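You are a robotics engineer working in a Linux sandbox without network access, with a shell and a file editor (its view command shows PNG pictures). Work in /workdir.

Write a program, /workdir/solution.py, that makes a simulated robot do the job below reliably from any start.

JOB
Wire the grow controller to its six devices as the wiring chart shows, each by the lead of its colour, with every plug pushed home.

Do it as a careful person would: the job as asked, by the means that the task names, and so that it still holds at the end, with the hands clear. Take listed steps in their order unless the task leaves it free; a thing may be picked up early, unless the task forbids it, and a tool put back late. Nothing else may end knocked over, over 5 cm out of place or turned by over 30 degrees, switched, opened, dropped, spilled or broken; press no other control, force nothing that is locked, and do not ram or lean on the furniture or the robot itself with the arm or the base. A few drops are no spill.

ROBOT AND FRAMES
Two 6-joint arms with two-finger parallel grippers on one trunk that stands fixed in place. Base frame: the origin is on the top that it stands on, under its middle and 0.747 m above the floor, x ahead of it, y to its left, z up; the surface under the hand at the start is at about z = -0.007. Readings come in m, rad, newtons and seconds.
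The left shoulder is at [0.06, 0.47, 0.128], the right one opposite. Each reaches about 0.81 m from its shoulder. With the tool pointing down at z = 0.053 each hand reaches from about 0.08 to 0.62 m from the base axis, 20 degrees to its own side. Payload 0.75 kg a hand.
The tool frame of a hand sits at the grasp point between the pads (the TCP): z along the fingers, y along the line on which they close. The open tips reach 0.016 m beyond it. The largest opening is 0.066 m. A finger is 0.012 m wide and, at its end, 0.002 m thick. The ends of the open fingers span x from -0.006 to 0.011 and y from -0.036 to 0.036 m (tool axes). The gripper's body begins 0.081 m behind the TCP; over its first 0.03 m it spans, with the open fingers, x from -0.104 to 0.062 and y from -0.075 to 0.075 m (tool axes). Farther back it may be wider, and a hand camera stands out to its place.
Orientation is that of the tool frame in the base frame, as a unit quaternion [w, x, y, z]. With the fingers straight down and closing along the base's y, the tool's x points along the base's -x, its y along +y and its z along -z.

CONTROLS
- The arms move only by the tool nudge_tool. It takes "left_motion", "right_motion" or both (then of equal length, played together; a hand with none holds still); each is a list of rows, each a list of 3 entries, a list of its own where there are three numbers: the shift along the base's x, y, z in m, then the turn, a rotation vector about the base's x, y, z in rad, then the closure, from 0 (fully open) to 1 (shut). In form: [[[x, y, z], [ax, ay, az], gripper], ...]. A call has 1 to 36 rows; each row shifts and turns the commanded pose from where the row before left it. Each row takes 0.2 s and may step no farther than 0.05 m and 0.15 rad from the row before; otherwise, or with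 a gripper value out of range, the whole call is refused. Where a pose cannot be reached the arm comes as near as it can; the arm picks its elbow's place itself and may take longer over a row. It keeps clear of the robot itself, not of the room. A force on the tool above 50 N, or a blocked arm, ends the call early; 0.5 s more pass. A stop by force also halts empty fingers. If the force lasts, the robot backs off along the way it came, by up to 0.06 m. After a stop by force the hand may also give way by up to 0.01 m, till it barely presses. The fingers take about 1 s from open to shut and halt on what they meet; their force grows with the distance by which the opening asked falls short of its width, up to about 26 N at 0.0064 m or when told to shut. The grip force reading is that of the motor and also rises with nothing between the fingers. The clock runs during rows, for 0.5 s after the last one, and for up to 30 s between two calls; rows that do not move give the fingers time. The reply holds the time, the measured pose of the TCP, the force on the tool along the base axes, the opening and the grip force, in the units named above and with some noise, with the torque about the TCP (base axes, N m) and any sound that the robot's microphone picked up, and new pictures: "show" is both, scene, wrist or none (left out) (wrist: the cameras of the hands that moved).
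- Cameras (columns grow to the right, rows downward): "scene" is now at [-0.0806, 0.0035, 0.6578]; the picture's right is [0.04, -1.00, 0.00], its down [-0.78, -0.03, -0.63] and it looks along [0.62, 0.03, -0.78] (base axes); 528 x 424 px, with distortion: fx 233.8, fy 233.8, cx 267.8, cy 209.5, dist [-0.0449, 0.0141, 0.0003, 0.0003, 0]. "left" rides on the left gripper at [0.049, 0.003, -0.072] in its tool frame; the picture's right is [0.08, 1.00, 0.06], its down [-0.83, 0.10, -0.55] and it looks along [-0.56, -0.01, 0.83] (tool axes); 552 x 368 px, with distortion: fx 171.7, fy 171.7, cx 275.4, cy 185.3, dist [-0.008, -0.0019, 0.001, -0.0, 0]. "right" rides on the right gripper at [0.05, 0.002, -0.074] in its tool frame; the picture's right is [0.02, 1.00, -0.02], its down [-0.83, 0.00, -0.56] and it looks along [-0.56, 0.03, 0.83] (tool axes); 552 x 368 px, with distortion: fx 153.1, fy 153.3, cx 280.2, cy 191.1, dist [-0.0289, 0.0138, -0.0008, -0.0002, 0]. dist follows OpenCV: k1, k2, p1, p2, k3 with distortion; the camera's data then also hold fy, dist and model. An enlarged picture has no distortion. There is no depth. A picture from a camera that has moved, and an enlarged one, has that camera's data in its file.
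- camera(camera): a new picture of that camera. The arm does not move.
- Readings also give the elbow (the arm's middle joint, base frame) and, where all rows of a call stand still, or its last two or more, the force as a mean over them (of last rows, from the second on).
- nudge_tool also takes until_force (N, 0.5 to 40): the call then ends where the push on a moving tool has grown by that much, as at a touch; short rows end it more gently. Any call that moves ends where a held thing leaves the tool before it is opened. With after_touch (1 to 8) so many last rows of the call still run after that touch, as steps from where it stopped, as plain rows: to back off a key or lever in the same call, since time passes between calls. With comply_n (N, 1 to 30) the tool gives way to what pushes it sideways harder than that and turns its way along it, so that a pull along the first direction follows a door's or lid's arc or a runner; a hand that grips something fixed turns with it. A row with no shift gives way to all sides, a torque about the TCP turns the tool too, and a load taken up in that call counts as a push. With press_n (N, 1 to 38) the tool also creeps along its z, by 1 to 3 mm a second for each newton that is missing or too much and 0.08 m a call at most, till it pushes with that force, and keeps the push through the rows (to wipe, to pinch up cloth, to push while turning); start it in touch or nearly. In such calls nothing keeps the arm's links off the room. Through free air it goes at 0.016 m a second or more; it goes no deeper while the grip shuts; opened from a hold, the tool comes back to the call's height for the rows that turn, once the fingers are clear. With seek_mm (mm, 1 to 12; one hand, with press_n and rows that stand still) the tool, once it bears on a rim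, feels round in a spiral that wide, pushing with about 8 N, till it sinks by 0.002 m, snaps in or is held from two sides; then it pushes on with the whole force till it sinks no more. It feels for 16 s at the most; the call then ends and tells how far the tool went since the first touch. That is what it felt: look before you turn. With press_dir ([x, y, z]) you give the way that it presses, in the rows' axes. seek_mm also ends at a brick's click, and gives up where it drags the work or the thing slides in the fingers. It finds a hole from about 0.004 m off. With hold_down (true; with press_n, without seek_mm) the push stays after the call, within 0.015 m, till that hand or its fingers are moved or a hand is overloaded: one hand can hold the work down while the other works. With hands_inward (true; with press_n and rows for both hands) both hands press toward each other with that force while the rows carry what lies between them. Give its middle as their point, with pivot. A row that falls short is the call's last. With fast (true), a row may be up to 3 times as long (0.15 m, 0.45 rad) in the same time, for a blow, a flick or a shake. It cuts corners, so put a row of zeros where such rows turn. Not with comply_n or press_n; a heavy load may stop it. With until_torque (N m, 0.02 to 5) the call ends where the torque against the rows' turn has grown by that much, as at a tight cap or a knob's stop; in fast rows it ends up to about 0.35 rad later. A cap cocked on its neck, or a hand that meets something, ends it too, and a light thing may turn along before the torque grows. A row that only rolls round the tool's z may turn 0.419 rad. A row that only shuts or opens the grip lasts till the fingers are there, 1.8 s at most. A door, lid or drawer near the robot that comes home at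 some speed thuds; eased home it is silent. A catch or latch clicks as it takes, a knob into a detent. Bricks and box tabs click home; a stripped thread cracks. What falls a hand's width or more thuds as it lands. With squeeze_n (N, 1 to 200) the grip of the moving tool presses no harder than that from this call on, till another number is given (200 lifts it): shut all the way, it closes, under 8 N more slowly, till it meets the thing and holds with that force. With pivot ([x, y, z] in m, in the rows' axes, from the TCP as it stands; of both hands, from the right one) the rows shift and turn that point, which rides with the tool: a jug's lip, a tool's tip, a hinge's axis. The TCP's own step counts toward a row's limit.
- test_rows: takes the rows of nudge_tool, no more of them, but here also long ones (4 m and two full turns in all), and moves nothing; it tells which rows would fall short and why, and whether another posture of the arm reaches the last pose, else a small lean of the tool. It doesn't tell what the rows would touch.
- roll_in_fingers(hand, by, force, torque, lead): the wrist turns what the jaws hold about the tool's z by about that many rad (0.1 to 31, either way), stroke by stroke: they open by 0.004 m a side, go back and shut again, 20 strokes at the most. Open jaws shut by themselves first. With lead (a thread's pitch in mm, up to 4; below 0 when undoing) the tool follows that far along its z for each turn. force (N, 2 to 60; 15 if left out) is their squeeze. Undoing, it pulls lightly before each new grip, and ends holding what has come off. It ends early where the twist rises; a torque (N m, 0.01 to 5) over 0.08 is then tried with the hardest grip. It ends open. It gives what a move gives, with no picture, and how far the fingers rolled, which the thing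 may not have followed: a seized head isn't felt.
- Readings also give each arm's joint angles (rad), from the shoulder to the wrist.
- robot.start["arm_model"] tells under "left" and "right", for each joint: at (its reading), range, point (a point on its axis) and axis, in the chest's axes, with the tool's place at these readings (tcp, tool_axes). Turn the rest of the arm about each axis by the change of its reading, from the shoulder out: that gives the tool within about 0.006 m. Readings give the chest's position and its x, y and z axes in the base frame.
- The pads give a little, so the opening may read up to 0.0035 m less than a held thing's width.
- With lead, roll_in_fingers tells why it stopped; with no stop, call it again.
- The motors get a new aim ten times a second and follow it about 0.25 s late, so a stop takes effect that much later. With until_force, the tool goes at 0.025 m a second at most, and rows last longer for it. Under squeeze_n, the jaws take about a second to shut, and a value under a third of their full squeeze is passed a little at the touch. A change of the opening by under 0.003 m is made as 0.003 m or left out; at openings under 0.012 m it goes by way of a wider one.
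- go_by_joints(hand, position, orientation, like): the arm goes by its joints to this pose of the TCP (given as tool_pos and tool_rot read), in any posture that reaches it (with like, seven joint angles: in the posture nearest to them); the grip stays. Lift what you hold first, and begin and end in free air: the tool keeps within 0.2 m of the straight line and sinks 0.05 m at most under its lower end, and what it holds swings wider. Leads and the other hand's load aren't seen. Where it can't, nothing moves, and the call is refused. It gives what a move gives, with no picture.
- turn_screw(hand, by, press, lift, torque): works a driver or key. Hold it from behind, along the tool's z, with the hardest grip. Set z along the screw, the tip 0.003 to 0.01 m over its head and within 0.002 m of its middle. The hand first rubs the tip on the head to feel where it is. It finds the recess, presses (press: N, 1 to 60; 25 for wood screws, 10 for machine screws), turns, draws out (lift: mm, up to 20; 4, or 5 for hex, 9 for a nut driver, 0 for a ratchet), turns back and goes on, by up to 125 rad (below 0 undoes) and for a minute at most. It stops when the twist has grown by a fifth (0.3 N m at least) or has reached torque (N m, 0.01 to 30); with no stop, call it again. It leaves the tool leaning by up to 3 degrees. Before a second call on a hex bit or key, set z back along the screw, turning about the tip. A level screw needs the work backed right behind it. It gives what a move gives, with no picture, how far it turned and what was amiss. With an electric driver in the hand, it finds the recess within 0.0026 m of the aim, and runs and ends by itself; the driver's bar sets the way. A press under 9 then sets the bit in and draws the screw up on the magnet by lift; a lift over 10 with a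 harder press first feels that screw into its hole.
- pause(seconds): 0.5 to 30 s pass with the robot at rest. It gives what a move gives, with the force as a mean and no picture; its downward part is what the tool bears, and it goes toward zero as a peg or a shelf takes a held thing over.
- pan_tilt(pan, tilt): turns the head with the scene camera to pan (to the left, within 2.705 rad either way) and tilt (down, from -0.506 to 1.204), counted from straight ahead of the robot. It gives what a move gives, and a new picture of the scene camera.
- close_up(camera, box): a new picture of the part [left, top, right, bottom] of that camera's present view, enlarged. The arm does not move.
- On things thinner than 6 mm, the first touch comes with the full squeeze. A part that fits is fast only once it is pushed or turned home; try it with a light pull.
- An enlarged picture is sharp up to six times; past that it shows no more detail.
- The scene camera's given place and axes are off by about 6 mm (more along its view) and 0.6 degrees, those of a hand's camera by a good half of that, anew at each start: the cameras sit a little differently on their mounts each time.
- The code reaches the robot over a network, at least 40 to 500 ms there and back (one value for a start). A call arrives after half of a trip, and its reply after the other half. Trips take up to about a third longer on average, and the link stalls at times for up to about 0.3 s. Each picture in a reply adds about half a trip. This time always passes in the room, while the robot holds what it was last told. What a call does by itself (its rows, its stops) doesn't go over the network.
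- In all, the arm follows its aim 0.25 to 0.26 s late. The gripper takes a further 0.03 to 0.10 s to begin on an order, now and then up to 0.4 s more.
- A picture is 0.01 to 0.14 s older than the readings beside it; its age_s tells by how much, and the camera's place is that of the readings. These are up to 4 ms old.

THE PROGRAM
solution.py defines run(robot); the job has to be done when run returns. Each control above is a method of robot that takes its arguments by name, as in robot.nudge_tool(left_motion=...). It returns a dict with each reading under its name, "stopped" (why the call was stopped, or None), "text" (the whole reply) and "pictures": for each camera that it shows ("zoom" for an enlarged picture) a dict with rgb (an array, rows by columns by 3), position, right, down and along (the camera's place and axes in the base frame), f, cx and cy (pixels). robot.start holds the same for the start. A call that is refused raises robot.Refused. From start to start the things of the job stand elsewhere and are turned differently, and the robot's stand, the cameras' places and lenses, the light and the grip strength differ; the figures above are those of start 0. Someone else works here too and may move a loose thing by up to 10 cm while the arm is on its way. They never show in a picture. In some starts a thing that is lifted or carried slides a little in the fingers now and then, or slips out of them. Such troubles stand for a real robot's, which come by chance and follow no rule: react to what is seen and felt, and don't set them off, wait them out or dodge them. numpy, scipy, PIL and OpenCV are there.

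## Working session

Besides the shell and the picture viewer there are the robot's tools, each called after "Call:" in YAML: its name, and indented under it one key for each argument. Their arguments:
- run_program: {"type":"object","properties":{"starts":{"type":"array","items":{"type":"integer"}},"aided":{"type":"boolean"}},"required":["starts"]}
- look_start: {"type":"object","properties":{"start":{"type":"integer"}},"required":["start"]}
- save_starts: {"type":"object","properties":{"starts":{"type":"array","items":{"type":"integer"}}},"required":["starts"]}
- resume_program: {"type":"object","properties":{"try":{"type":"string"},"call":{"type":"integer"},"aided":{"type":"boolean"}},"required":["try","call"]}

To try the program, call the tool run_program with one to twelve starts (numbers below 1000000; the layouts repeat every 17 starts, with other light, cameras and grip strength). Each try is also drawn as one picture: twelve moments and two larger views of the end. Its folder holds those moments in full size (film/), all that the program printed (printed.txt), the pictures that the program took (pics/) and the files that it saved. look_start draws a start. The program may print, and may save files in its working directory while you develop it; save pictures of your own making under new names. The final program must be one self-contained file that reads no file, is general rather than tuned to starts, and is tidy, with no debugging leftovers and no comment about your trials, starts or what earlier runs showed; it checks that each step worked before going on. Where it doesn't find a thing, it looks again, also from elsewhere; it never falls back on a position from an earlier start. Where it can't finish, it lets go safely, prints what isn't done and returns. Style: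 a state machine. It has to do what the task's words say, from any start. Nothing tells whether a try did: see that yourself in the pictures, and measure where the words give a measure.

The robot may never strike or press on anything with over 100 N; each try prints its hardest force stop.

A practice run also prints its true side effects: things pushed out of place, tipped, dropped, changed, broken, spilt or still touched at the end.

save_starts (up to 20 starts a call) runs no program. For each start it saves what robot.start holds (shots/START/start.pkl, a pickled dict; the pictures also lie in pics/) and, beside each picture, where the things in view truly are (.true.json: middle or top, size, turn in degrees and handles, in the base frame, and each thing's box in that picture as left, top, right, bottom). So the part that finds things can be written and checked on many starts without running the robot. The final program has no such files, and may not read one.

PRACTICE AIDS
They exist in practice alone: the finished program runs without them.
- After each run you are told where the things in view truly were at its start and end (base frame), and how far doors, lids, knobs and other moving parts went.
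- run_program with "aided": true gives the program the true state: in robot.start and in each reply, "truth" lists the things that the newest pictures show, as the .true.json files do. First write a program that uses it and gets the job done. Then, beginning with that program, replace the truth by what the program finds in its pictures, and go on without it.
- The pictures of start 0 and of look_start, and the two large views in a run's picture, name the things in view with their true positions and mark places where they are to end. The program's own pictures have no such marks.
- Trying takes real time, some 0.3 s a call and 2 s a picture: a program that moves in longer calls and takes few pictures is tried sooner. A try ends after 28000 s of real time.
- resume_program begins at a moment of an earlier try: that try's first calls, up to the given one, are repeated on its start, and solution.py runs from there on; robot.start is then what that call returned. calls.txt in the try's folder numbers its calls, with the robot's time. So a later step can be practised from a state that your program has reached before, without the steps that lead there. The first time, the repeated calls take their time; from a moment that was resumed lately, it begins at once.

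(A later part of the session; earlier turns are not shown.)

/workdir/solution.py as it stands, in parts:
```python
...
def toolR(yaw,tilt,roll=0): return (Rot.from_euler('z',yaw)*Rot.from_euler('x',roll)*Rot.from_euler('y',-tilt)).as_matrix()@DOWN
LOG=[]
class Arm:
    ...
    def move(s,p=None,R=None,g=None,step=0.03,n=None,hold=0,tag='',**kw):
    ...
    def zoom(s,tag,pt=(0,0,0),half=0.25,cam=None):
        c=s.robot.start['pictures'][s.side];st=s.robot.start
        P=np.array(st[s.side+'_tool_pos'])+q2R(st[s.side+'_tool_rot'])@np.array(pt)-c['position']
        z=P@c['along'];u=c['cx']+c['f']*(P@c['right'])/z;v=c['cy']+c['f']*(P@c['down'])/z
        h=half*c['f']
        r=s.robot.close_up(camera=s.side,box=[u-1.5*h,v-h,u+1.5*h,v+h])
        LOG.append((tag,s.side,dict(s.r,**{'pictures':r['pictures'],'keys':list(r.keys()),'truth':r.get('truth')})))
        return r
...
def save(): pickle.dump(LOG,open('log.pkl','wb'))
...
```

View /workdir/dev/m.png

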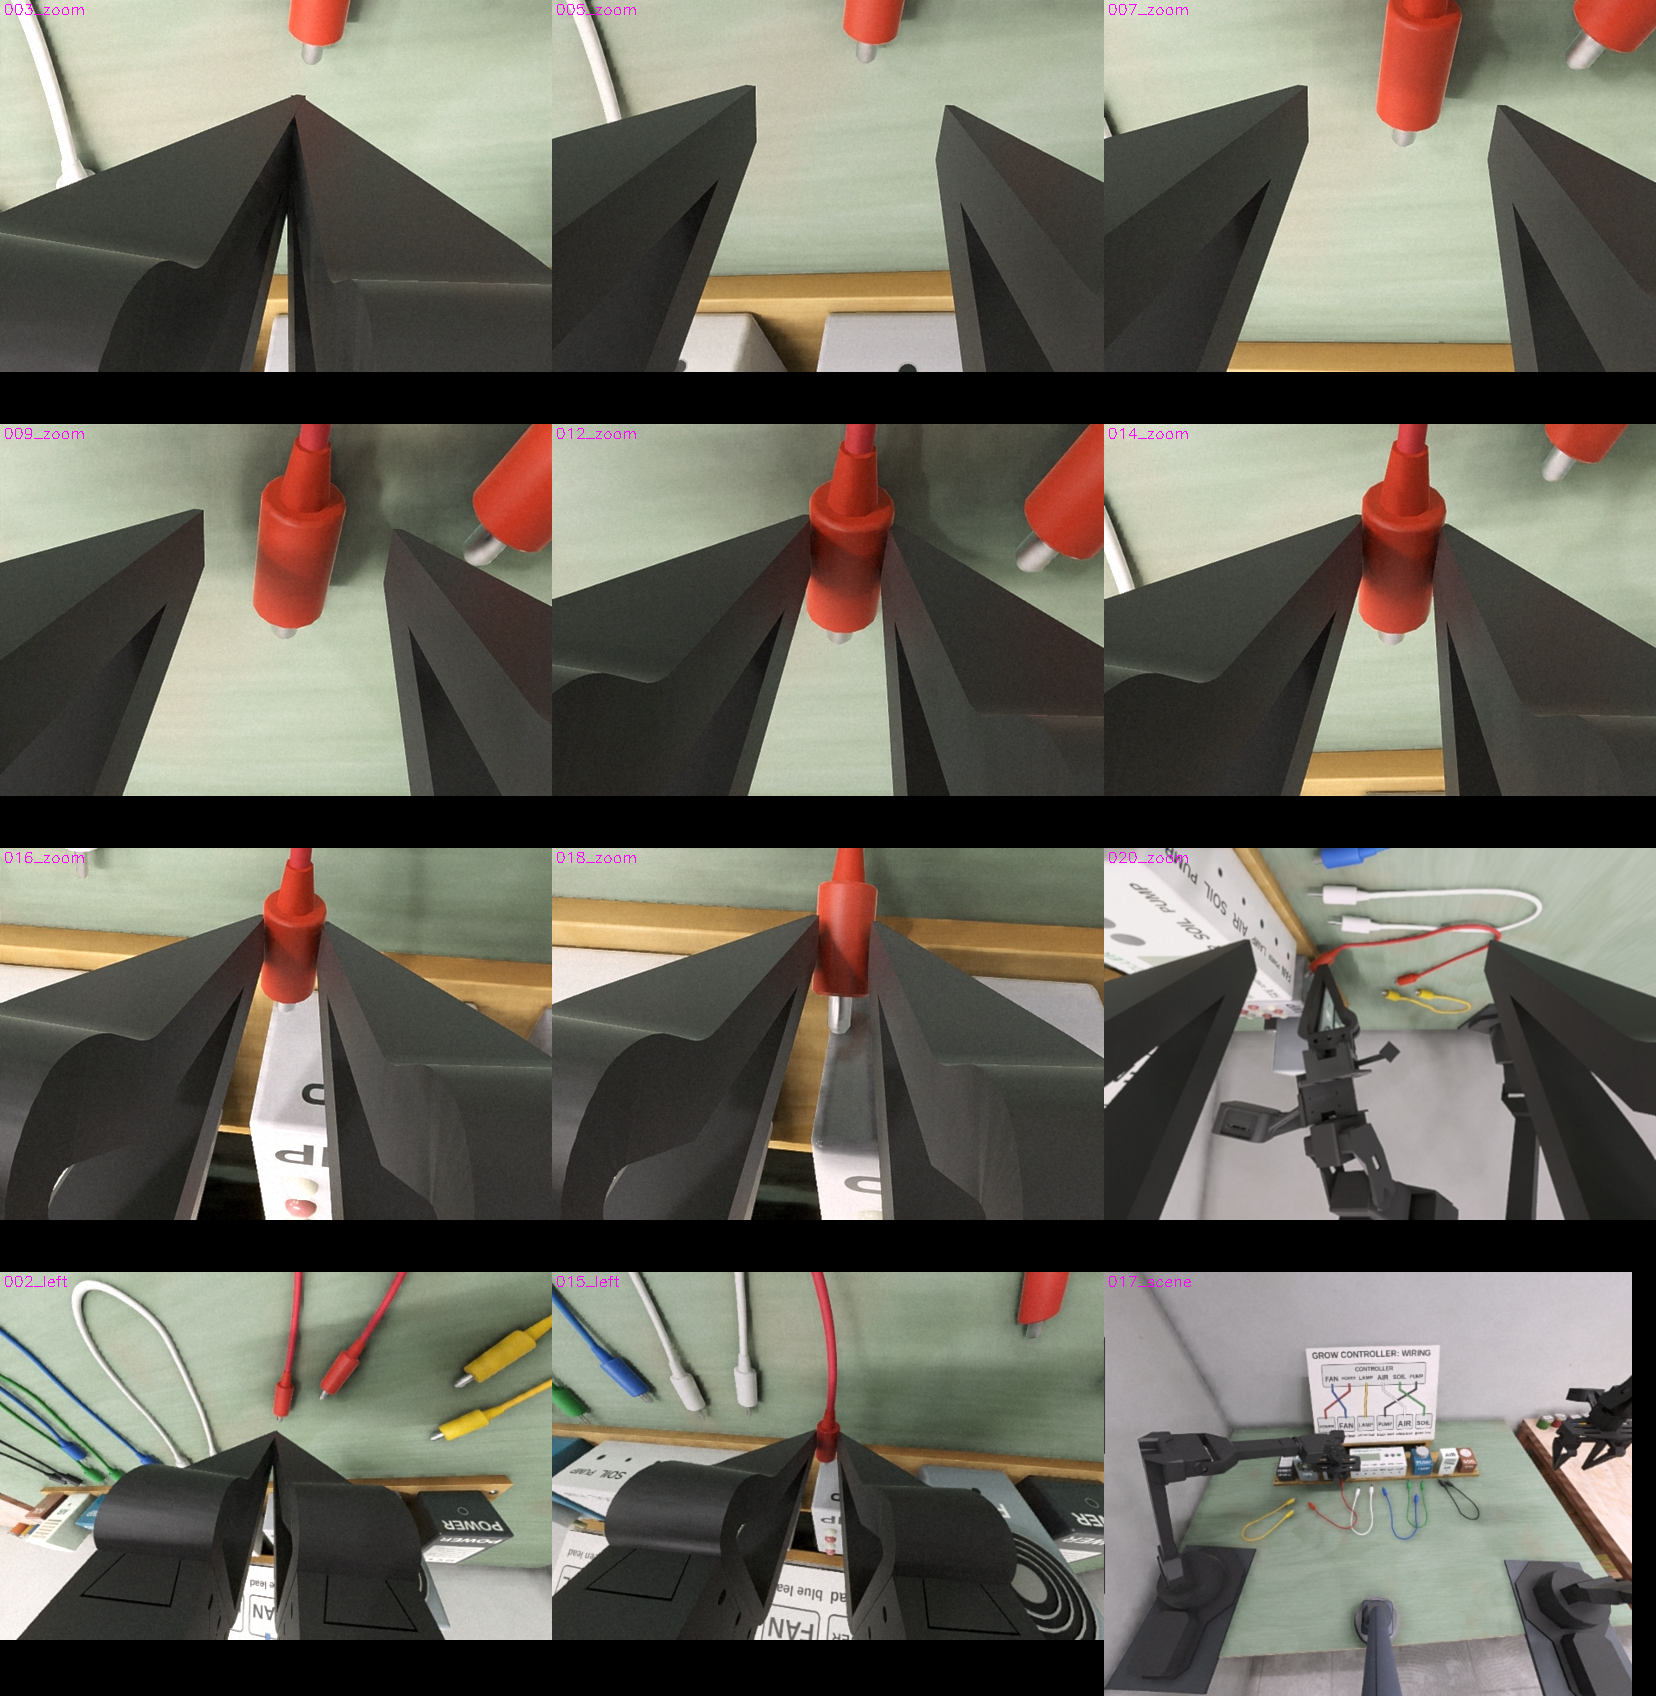

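```bash
cd /workdir && cat dev/base0.py - > solution.py <<'EOF'
def proj(c,P):
    P=np.atleast_2d(P)-c['position'];z=P@c['along'];x=P@c['right']/z;y=P@c['down']/z
    k1,k2,p1,p2,k3=c['dist'];r2=x*x+y*y;d=1+k1*r2+k2*r2*r2
    return np.c_[c['cx']+c['f']*x*d,c['cy']+c['fy']*y*d]
def run(robot):
    s=robot.start
    L=np.array(s['left_tool_pos']);R=np.array(s['right_tool_pos'])
    n=12
    dl=(np.array([0.25,0.47,0.28])-L)/n; dr=(np.array([0.25,-0.47,0.28])-R)/n
    r=robot.nudge_tool(left_motion=[[list(dl),[0,0,0],0]]*n,right_motion=[[list(dr),[0,0,0],0]]*n)
    c=robot.pan_tilt(pan=0,tilt=0.95)['pictures']['scene']
    def z(P,f):
        u,v=proj(c,np.array(P))[0];w=264*c['f']/f;h=212*c['f']/f
        robot.close_up(camera='scene',box=[max(0,u-w),max(0,v-h),u+w,v+h])
    for P in ([0.4,0.2,0],[0.4,-0.2,0],[0.18,0.19,0],[0.18,-0.19,0]): z(P,900)
    for y in (0.22,-0.02,-0.26): z([0.42,y,0.02],1350)
    c=robot.pan_tilt(pan=0,tilt=0.7)['pictures']['scene']
    z([0.55,0,0.2],600)
EOF
```

```text
(no output)
```

Call:
run_program:
  starts: [0,1,2,3,4,5,6,7,8]

```text
start 0: the program ran to its end; ended at 6 s after 11 calls; force stops 0; side effects: none; picture: runs/006_start0/film.png
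truly, at the start (base frame, m): red lead middle [0.209, 0.208, -0.004]; red plug middle [0.293, 0.205, 0.0], turned -121.0 degrees; red plug middle [0.31, 0.166, 0.0], turned -103.0 degrees; blue lead middle [0.286, -0.073, -0.003]; blue plug middle [0.392, -0.015, 0.0], turned -71.0 degrees; blue plug middle [0.369, -0.122, 0.0], turned -97.0 degrees; yellow lead middle [0.248, 0.368, -0.004]; yellow plug middle [0.338, 0.303, 0.0], turned -138.0 degrees; yellow plug middle [0.289, 0.293, 0.0], turned -127.0 degrees; black lead middle [0.359, -0.281, -0.004]; black plug middle [0.441, -0.217, 0.0], turned -62.0 degrees; black plug middle [0.439, -0.245, 0.0], turned -41.0 degrees; white lead middle [0.295, 0.056, -0.004]; white plug middle [0.388, 0.079, 0.0], turned -99.0 degrees; white plug middle [0.399, 0.032, 0.0], turned -90.0 degrees; green lead middle [0.328, -0.122, -0.004]
truly, at the end (base frame, m): red lead middle [0.209, 0.208, -0.004]; red plug middle [0.293, 0.205, 0.0], turned -121.0 degrees; red plug middle [0.31, 0.166, 0.0], turned -103.0 degrees; blue lead middle [0.286, -0.073, -0.003]; blue plug middle [0.392, -0.015, 0.0], turned -71.0 degrees; blue plug middle [0.369, -0.122, 0.0], turned -97.0 degrees; yellow lead middle [0.248, 0.368, -0.004]; yellow plug middle [0.338, 0.303, 0.0], turned -138.0 degrees; yellow plug middle [0.289, 0.293, 0.0], turned -127.0 degrees; black lead middle [0.359, -0.281, -0.004]; black plug middle [0.441, -0.217, 0.0], turned -62.0 degrees; black plug middle [0.439, -0.245, 0.0], turned -41.0 degrees; white lead middle [0.295, 0.056, -0.004]; white plug middle [0.388, 0.079, 0.0], turned -99.0 degrees; white plug middle [0.399, 0.032, 0.0], turned -90.0 degrees; green lead middle [0.328, -0.122, -0.004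]

start 1: the program ran to its end; ended at 7 s after 11 calls; force stops 0; side effects: none; picture: runs/006_start1/film.png
truly, at the start (base frame, m): red lead middle [0.139, 0.222, 0.002]; red plug middle [0.239, 0.204, 0.006], turned -110.0 degrees; red plug middle [0.197, 0.141, 0.006], turned -153.0 degrees; blue lead middle [0.19, -0.028, 0.002]; blue plug middle [0.306, -0.025, 0.006], turned -101.0 degrees; blue plug middle [0.252, -0.108, 0.006], turned -119.0 degrees; yellow lead middle [0.231, 0.339, 0.002]; yellow plug middle [0.322, 0.272, 0.006], turned -131.0 degrees; yellow plug middle [0.243, 0.246, 0.006], turned -163.0 degrees; black lead middle [0.196, -0.26, 0.002]; black plug middle [0.305, -0.244, 0.006], turned -90.0 degrees; black plug middle [0.278, -0.303, 0.006], turned -96.0 degrees; white lead middle [0.16, 0.054, 0.002]; white plug middle [0.249, 0.104, 0.006], turned -72.0 degrees; white plug middle [0.263, 0.058, 0.006], turned -74.0 degrees; green lead middle [0.176, -0.134, 0.003]
truly, at the end (base frame, m): red lead middle [0.139, 0.222, 0.002]; red plug middle [0.239, 0.204, 0.006], turned -110.0 degrees; red plug middle [0.197, 0.141, 0.006], turned -153.0 degrees; blue lead middle [0.19, -0.028, 0.002]; blue plug middle [0.306, -0.025, 0.006], turned -101.0 degrees; blue plug middle [0.252, -0.108, 0.006], turned -119.0 degrees; yellow lead middle [0.231, 0.339, 0.002]; yellow plug middle [0.322, 0.272, 0.006], turned -131.0 degrees; yellow plug middle [0.243, 0.246, 0.006], turned -163.0 degrees; black lead middle [0.196, -0.26, 0.002]; black plug middle [0.305, -0.244, 0.006], turned -90.0 degrees; black plug middle [0.278, -0.303, 0.006], turned -96.0 degrees; white lead middle [0.16, 0.054, 0.002];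 white plug middle [0.249, 0.104, 0.006], turned -72.0 degrees; white plug middle [0.263, 0.058, 0.006], turned -74.0 degrees; green lead middle [0.176, -0.134, 0.003]

start 2: the program ran to its end; ended at 7 s after 11 calls; force stops 0; side effects: none; picture: runs/006_start2/film.png
truly, at the start (base frame, m): red lead middle [0.19, 0.184, -0.002]; red plug middle [0.293, 0.164, 0.002], turned -125.0 degrees; red plug middle [0.271, 0.148, 0.002], turned -89.0 degrees; blue lead middle [0.214, 0.028, -0.002]; blue plug middle [0.323, 0.005, 0.002], turned -112.0 degrees; blue plug middle [0.279, -0.042, 0.002], turned -119.0 degrees; yellow lead middle [0.166, 0.283, -0.002]; yellow plug middle [0.27, 0.336, 0.002], turned -70.0 degrees; yellow plug middle [0.253, 0.258, 0.002], turned -73.0 degrees; black lead middle [0.136, -0.188, -0.002]; black plug middle [0.236, -0.179, 0.002], turned -97.0 degrees; black plug middle [0.229, -0.226, 0.002], turned -98.0 degrees; white lead middle [0.212, 0.087, -0.001]; white plug middle [0.324, 0.117, 0.002], turned -61.0 degrees; white plug middle [0.282, 0.108, 0.002], turned -74.0 degrees; green lead middle [0.196, -0.156, -0.001]
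truly, at the end (base frame, m): red lead middle [0.19, 0.184, -0.002]; red plug middle [0.293, 0.164, 0.002], turned -125.0 degrees; red plug middle [0.271, 0.148, 0.002], turned -89.0 degrees; blue lead middle [0.214, 0.028, -0.002]; blue plug middle [0.323, 0.005, 0.002], turned -112.0 degrees; blue plug middle [0.279, -0.042, 0.002], turned -119.0 degrees; yellow lead middle [0.166, 0.283, -0.002]; yellow plug middle [0.27, 0.336, 0.002], turned -70.0 degrees; yellow plug middle [0.253, 0.258, 0.002], turned -73.0 degrees; black lead middle [0.136, -0.188, -0.002]; black plug middle [0.236, -0.179, 0.002], turned -97.0 degrees; black plug middle [0.229, -0.226, 0.002], turned -98.0 degrees; white lead middle [0.212, 0.087, -0.001]; white plug middle [0.324, 0.117, 0.002], turned -61.0 degrees; white plug middle [0.282, 0.108, 0.002], turned -74.0 degrees; green lead middle [0.196, -0.156, -0.001]

start 3: the program ran to its end; ended at 7 s after 11 calls; force stops 0; side effects: none; picture: runs/006_start3/film.png
truly, at the start (base frame, m): red lead middle [0.225, 0.113, 0.003]; red plug middle [0.326, 0.109, 0.006], turned -105.0 degrees; red plug middle [0.311, 0.062, 0.006], turned -107.0 degrees; blue lead middle [0.219, -0.123, 0.002]; blue plug middle [0.321, -0.122, 0.006], turned -104.0 degrees; blue plug middle [0.307, -0.147, 0.006], turned -85.0 degrees; yellow lead middle [0.343, 0.241, 0.002]; yellow plug middle [0.346, 0.157, 0.006], turned -179.0 degrees; yellow plug middle [0.364, 0.14, 0.006], turned -163.0 degrees; black lead middle [0.165, -0.27, 0.003]; black plug middle [0.267, -0.31, 0.006], turned -121.0 degrees; black plug middle [0.216, -0.345, 0.006], turned -118.0 degrees; white lead middle [0.18, 0.066, 0.003];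 white plug middle [0.269, 0.029, 0.006], turned -129.0 degrees; white plug middle [0.248, -0.016, 0.006], turned -127.0 degrees; green lead middle [0.187, -0.211, 0.002]
truly, at the end (base frame, m): red lead middle [0.225, 0.113, 0.003]; red plug middle [0.326, 0.109, 0.006], turned -105.0 degrees; red plug middle [0.311, 0.062, 0.006], turned -107.0 degrees; blue lead middle [0.219, -0.123, 0.002]; blue plug middle [0.321, -0.122, 0.006], turned -104.0 degrees; blue plug middle [0.307, -0.147, 0.006], turned -85.0 degrees; yellow lead middle [0.343, 0.241, 0.002]; yellow plug middle [0.346, 0.157, 0.006], turned -179.0 degrees; yellow plug middle [0.364, 0.14, 0.006], turned -163.0 degrees; black lead middle [0.165, -0.27, 0.003]; black plug middle [0.267, -0.31, 0.006], turned -121.0 degrees; black plug middle [0.216, -0.345, 0.006], turned -118.0 degrees; white lead middle [0.18, 0.066, 0.003]; white plug middle [0.269, 0.029, 0.006], turned -129.0 degrees; white plug middle [0.248, -0.016, 0.006], turned -127.0 degrees; green lead middle [0.187, -0.211, 0.002]

start 4: the program ran to its end; ended at 8 s after 11 calls; force stops 0; side effects: none; picture: runs/006_start4/film.png
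truly, at the start (base frame, m): red lead middle [0.166, 0.158, -0.004]; red plug middle [0.252, 0.193, 0.0], turned -94.0 degrees; red plug middle [0.264, 0.094, 0.0], turned -126.0 degrees; blue lead middle [0.098, 0.055, -0.004]; blue plug middle [0.189, 0.014, 0.0], turned -128.0 degrees; blue plug middle [0.16, -0.024, 0.0], turned -128.0 degrees; yellow lead middle [0.184, 0.307, -0.004]; yellow plug middle [0.297, 0.288, 0.0], turned -100.0 degrees; yellow plug middle [0.228, 0.222, 0.0], turned -127.0 degrees; black lead middle [0.06, -0.279, -0.004]; black plug middle [0.137, -0.233, 0.0], turned -86.0 degrees; black plug middle [0.172, -0.292, 0.0], turned -86.0 degrees; white lead middle [0.096, 0.087, -0.002]; white plug middle [0.206, 0.117, 0.0], turned -86.0 degrees; white plug middle [0.166, 0.102, 0.003], turned -45.0 degrees; green lead middle [0.104, -0.151, -0.004]
truly, at the end (base frame, m): red lead middle [0.166, 0.158, -0.004]; red plug middle [0.252, 0.193, 0.0], turned -94.0 degrees; red plug middle [0.264, 0.094, 0.0], turned -126.0 degrees; blue lead middle [0.098, 0.055, -0.004]; blue plug middle [0.189, 0.014, 0.0], turned -128.0 degrees; blue plug middle [0.16, -0.024, 0.0], turned -128.0 degrees; yellow lead middle [0.184, 0.307, -0.004]; yellow plug middle [0.297, 0.288, 0.0], turned -100.0 degrees; yellow plug middle [0.228, 0.222, 0.0], turned -127.0 degrees; black lead middle [0.06, -0.279, -0.004]; black plug middle [0.137, -0.233, 0.0], turned -86.0 degrees; black plug middle [0.172, -0.292, 0.0], turned -86.0 degrees; white lead middle [0.096, 0.087, -0.002]; white plug middle [0.206, 0.117, 0.0], turned -86.0 degrees; white plug middle [0.166, 0.102, 0.003], turned -45.0 degrees; green lead middle [0.104, -0.151, -0.004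]

start 5: the program ran to its end; ended at 6 s after 11 calls; force stops 0; side effects: none; picture: runs/006_start5/film.png
truly, at the start (base frame, m): red lead middle [0.23, 0.026, -0.004]; red plug middle [0.279, 0.115, -0.002], turned -42.0 degrees; red plug middle [0.322, 0.07, -0.002], turned -53.0 degrees; blue lead middle [0.216, -0.09, -0.006]; blue plug middle [0.331, -0.064, -0.002], turned -87.0 degrees; blue plug middle [0.275, -0.18, -0.002], turned -138.0 degrees; yellow lead middle [0.294, 0.229, -0.006]; yellow plug middle [0.353, 0.16, -0.002], turned -162.0 degrees; yellow plug middle [0.324, 0.126, -0.002], turned -153.0 degrees; black lead middle [0.134, -0.246, -0.006]; black plug middle [0.23, -0.299, -0.002], turned -146.0 degrees; black plug middle [0.177, -0.322, -0.002], turned -140.0 degrees; white lead middle [0.254, -0.003, -0.006]; white plug middle [0.359, 0.003, -0.002], turned -116.0 degrees; white plug middle [0.339, -0.04, -0.002], turned -116.0 degrees; green lead middle [0.156, -0.173, -0.006]
truly, at the end (base frame, m): red lead middle [0.23, 0.026, -0.004]; red plug middle [0.279, 0.115, -0.002], turned -42.0 degrees; red plug middle [0.322, 0.07, -0.002], turned -53.0 degrees; blue lead middle [0.216, -0.09, -0.006]; blue plug middle [0.331, -0.064, -0.002], turned -87.0 degrees; blue plug middle [0.275, -0.18, -0.002], turned -138.0 degrees; yellow lead middle [0.294, 0.229, -0.006]; yellow plug middle [0.353, 0.16, -0.002], turned -162.0 degrees; yellow plug middle [0.324, 0.126, -0.002], turned -153.0 degrees; black lead middle [0.134, -0.246, -0.006]; black plug middle [0.23, -0.299, -0.002], turned -146.0 degrees; black plug middle [0.177, -0.322, -0.002], turned -140.0 degrees; white lead middle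 [0.254, -0.003, -0.006]; white plug middle [0.359, 0.003, -0.002], turned -116.0 degrees; white plug middle [0.339, -0.04, -0.002], turned -116.0 degrees; green lead middle [0.156, -0.173, -0.006]

start 6: the program ran to its end; ended at 6 s after 11 calls; force stops 0; side effects: none; picture: runs/006_start6/film.png
truly, at the start (base frame, m): red lead middle [0.055, 0.151, 0.004]; red plug middle [0.164, 0.166, 0.007], turned -85.0 degrees; red plug middle [0.135, 0.092, 0.007], turned -106.0 degrees; blue lead middle [0.084, -0.084, 0.003]; blue plug middle [0.173, -0.074, 0.007], turned -106.0 degrees; blue plug middle [0.189, -0.097, 0.007], turned -83.0 degrees; yellow lead middle [0.184, 0.315, 0.004]; yellow plug middle [0.268, 0.286, 0.007], turned -89.0 degrees; yellow plug middle [0.282, 0.31, 0.007], turned -107.0 degrees; black lead middle [0.079, -0.284, 0.003]; black plug middle [0.15, -0.236, 0.007], turned -90.0 degrees; black plug middle [0.196, -0.304, 0.007], turned -92.0 degrees; white lead middle [0.135, 0.098, 0.003]; white plug middle [0.256, 0.088, 0.007], turned -110.0 degrees; white plug middle [0.19, 0.023, 0.007], turned -113.0 degrees; green lead middle [0.117, -0.224, 0.004]
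truly, at the end (base frame, m): red lead middle [0.055, 0.151, 0.004]; red plug middle [0.164, 0.166, 0.007], turned -85.0 degrees; red plug middle [0.135, 0.092, 0.007], turned -106.0 degrees; blue lead middle [0.084, -0.084, 0.003]; blue plug middle [0.173, -0.074, 0.007], turned -106.0 degrees; blue plug middle [0.189, -0.097, 0.007], turned -83.0 degrees; yellow lead middle [0.184, 0.315, 0.004]; yellow plug middle [0.268, 0.286, 0.007], turned -89.0 degrees; yellow plug middle [0.282, 0.31, 0.007], turned -107.0 degrees; black lead middle [0.079, -0.284, 0.003]; black plug middle [0.15, -0.236, 0.007], turned -90.0 degrees; black plug middle [0.196, -0.304, 0.007], turned -92.0 degrees; white lead middle [0.135, 0.098, 0.003]; white plug middle [0.256, 0.088, 0.007], turned -110.0 degrees; white plug middle [0.19, 0.023, 0.007], turned -113.0 degrees; green lead middle [0.117, -0.224, 0.004]

start 7: the program ran to its end; ended at 10 s after 11 calls; force stops 0; side effects: none; picture: runs/006_start7/film.png
truly, at the start (base frame, m): red lead middle [0.178, 0.096, -0.007]; red plug middle [0.285, 0.088, -0.003], turned -104.0 degrees; red plug middle [0.252, 0.038, -0.003], turned -106.0 degrees; blue lead middle [0.225, -0.13, -0.002]; blue plug middle [0.317, -0.091, -0.003], turned -84.0 degrees; blue plug middle [0.315, -0.12, -0.003], turned -64.0 degrees; yellow lead middle [0.235, 0.241, -0.007]; yellow plug middle [0.294, 0.169, -0.003], turned -168.0 degrees; yellow plug middle [0.264, 0.149, -0.003], turned -174.0 degrees; black lead middle [0.211, -0.277, -0.007]; black plug middle [0.286, -0.345, -0.003], turned -144.0 degrees; black plug middle [0.219, -0.383, -0.003], turned -165.0 degrees; white lead middle [0.237, -0.049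, -0.007]; white plug middle [0.311, 0.016, -0.003], turned -42.0 degrees; white plug middle [0.332, -0.018, -0.003], turned -63.0 degrees; green lead middle [0.156, -0.106, -0.007]
truly, at the end (base frame, m): red lead middle [0.178, 0.096, -0.007]; red plug middle [0.285, 0.088, -0.003], turned -104.0 degrees; red plug middle [0.252, 0.038, -0.003], turned -106.0 degrees; blue lead middle [0.225, -0.13, -0.002]; blue plug middle [0.317, -0.091, -0.003], turned -84.0 degrees; blue plug middle [0.315, -0.12, -0.003], turned -64.0 degrees; yellow lead middle [0.235, 0.241, -0.007]; yellow plug middle [0.294, 0.169, -0.003], turned -168.0 degrees; yellow plug middle [0.264, 0.149, -0.003], turned -174.0 degrees; black lead middle [0.211, -0.277, -0.007]; black plug middle [0.286, -0.345, -0.003], turned -144.0 degrees; black plug middle [0.219, -0.383, -0.003], turned -165.0 degrees; white lead middle [0.237, -0.049, -0.007]; white plug middle [0.311, 0.016, -0.003], turned -42.0 degrees; white plug middle [0.332, -0.018, -0.003], turned -63.0 degrees; green lead middle [0.156, -0.106, -0.007]

start 8: the program ran to its end; ended at 8 s after 11 calls; force stops 0; side effects: none; picture: runs/006_start8/film.png
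truly, at the start (base frame, m): red lead middle [0.315, 0.278, -0.005]; red plug middle [0.422, 0.222, -0.003], turned -140.0 degrees; red plug middle [0.33, 0.186, -0.003], turned -128.0 degrees; blue lead middle [0.271, 0.024, -0.007]; blue plug middle [0.361, -0.023, -0.003], turned -132.0 degrees; blue plug middle [0.329, -0.059, -0.003], turned -132.0 degrees; yellow lead middle [0.288, 0.302, -0.007]; yellow plug middle [0.393, 0.332, -0.003], turned -95.0 degrees; yellow plug middle [0.375, 0.235, -0.003], turned -105.0 degrees; black lead middle [0.2, -0.256, -0.007]; black plug middle [0.277, -0.23, -0.003], turned -94.0 degrees; black plug middle [0.31, -0.246, -0.003], turned -80.0 degrees; white lead middle [0.263, 0.146, -0.007]; white plug middle [0.334, 0.068, -0.003], turned -150.0 degrees; white plug middle [0.309, 0.065, -0.003], turned -134.0 degrees; green lead middle [0.136, -0.04, -0.007]
truly, at the end (base frame, m): red lead middle [0.315, 0.278, -0.005]; red plug middle [0.422, 0.222, -0.003], turned -140.0 degrees; red plug middle [0.33, 0.186, -0.003], turned -128.0 degrees; blue lead middle [0.271, 0.024, -0.007]; blue plug middle [0.361, -0.023, -0.003], turned -132.0 degrees; blue plug middle [0.329, -0.059, -0.003], turned -132.0 degrees; yellow lead middle [0.288, 0.302, -0.007]; yellow plug middle [0.393, 0.332, -0.003], turned -95.0 degrees; yellow plug middle [0.375, 0.235, -0.003], turned -105.0 degrees; black lead middle [0.2, -0.256, -0.007]; black plug middle [0.277, -0.23, -0.003], turned -94.0 degrees; black plug middle [0.31, -0.246, -0.003], turned -80.0 degrees; white lead middle [0.263, 0.146, -0.007]; white plug middle [0.334, 0.068, -0.003], turned -150.0 degrees; white plug middle [0.309, 0.065, -0.003], turned -134.0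 degrees; green lead middle [0.136, -0.04, -0.007]
```

```bash
cd /workdir && cat >> solution.py <<'EOF'
    robot.pan_tilt(pan=0,tilt=0.95)
    for side,sg in (('left',1),('right',-1)):
        A=Arm(robot,side,r)
        poses=[(0.27,0.30,0.16,0,20),(0.27,0.15,0.16,0,20),(0.27,0.0,0.16,0,20),(0.27,-0.03,0.06,0,20),(0.27,0.07,0.06,0,20),(0.27,0.17,0.06,0,20),(0.27,0.28,0.06,0,20),
               (0.27,0.17,0.06,0,20),(0.27,0.17,0.09,0,20),(0.22,0.2,0.08,-45,20),(0.22,0.0,0.08,45,20),(0.18,0.1,0.08,0,35),(0.27,0.1,0.1,0,0),(0.27,0.1,0.1,0,35)]
        for k,(x,y,zz,yaw,t) in enumerate(poses):
            A.move([x,sg*y,zz],toolR(np.radians(sg*yaw),np.radians(t)),step=0.04,hold=1,tag='v%d'%k)
            c=s['pictures'][side];f=c['f']
            w=min(270,1.0*f);v=c['cy']-0.1*f
            z_=robot.close_up(camera=side,box=[c['cx']-w,max(0,v-w/1.5),c['cx']+w,v+w/1.5])
            LOG.append(('view',side,dict(A.r,pictures=z_['pictures'])))
        for g in (1,0.6,0.2):
            A.move(g=g,hold=1);A.zoom('fingers',half=0.3)
        A.move([0.25,sg*0.47,0.28],toolR(0,0),step=0.045)
    save()
EOF
```

```text
(no output)
```

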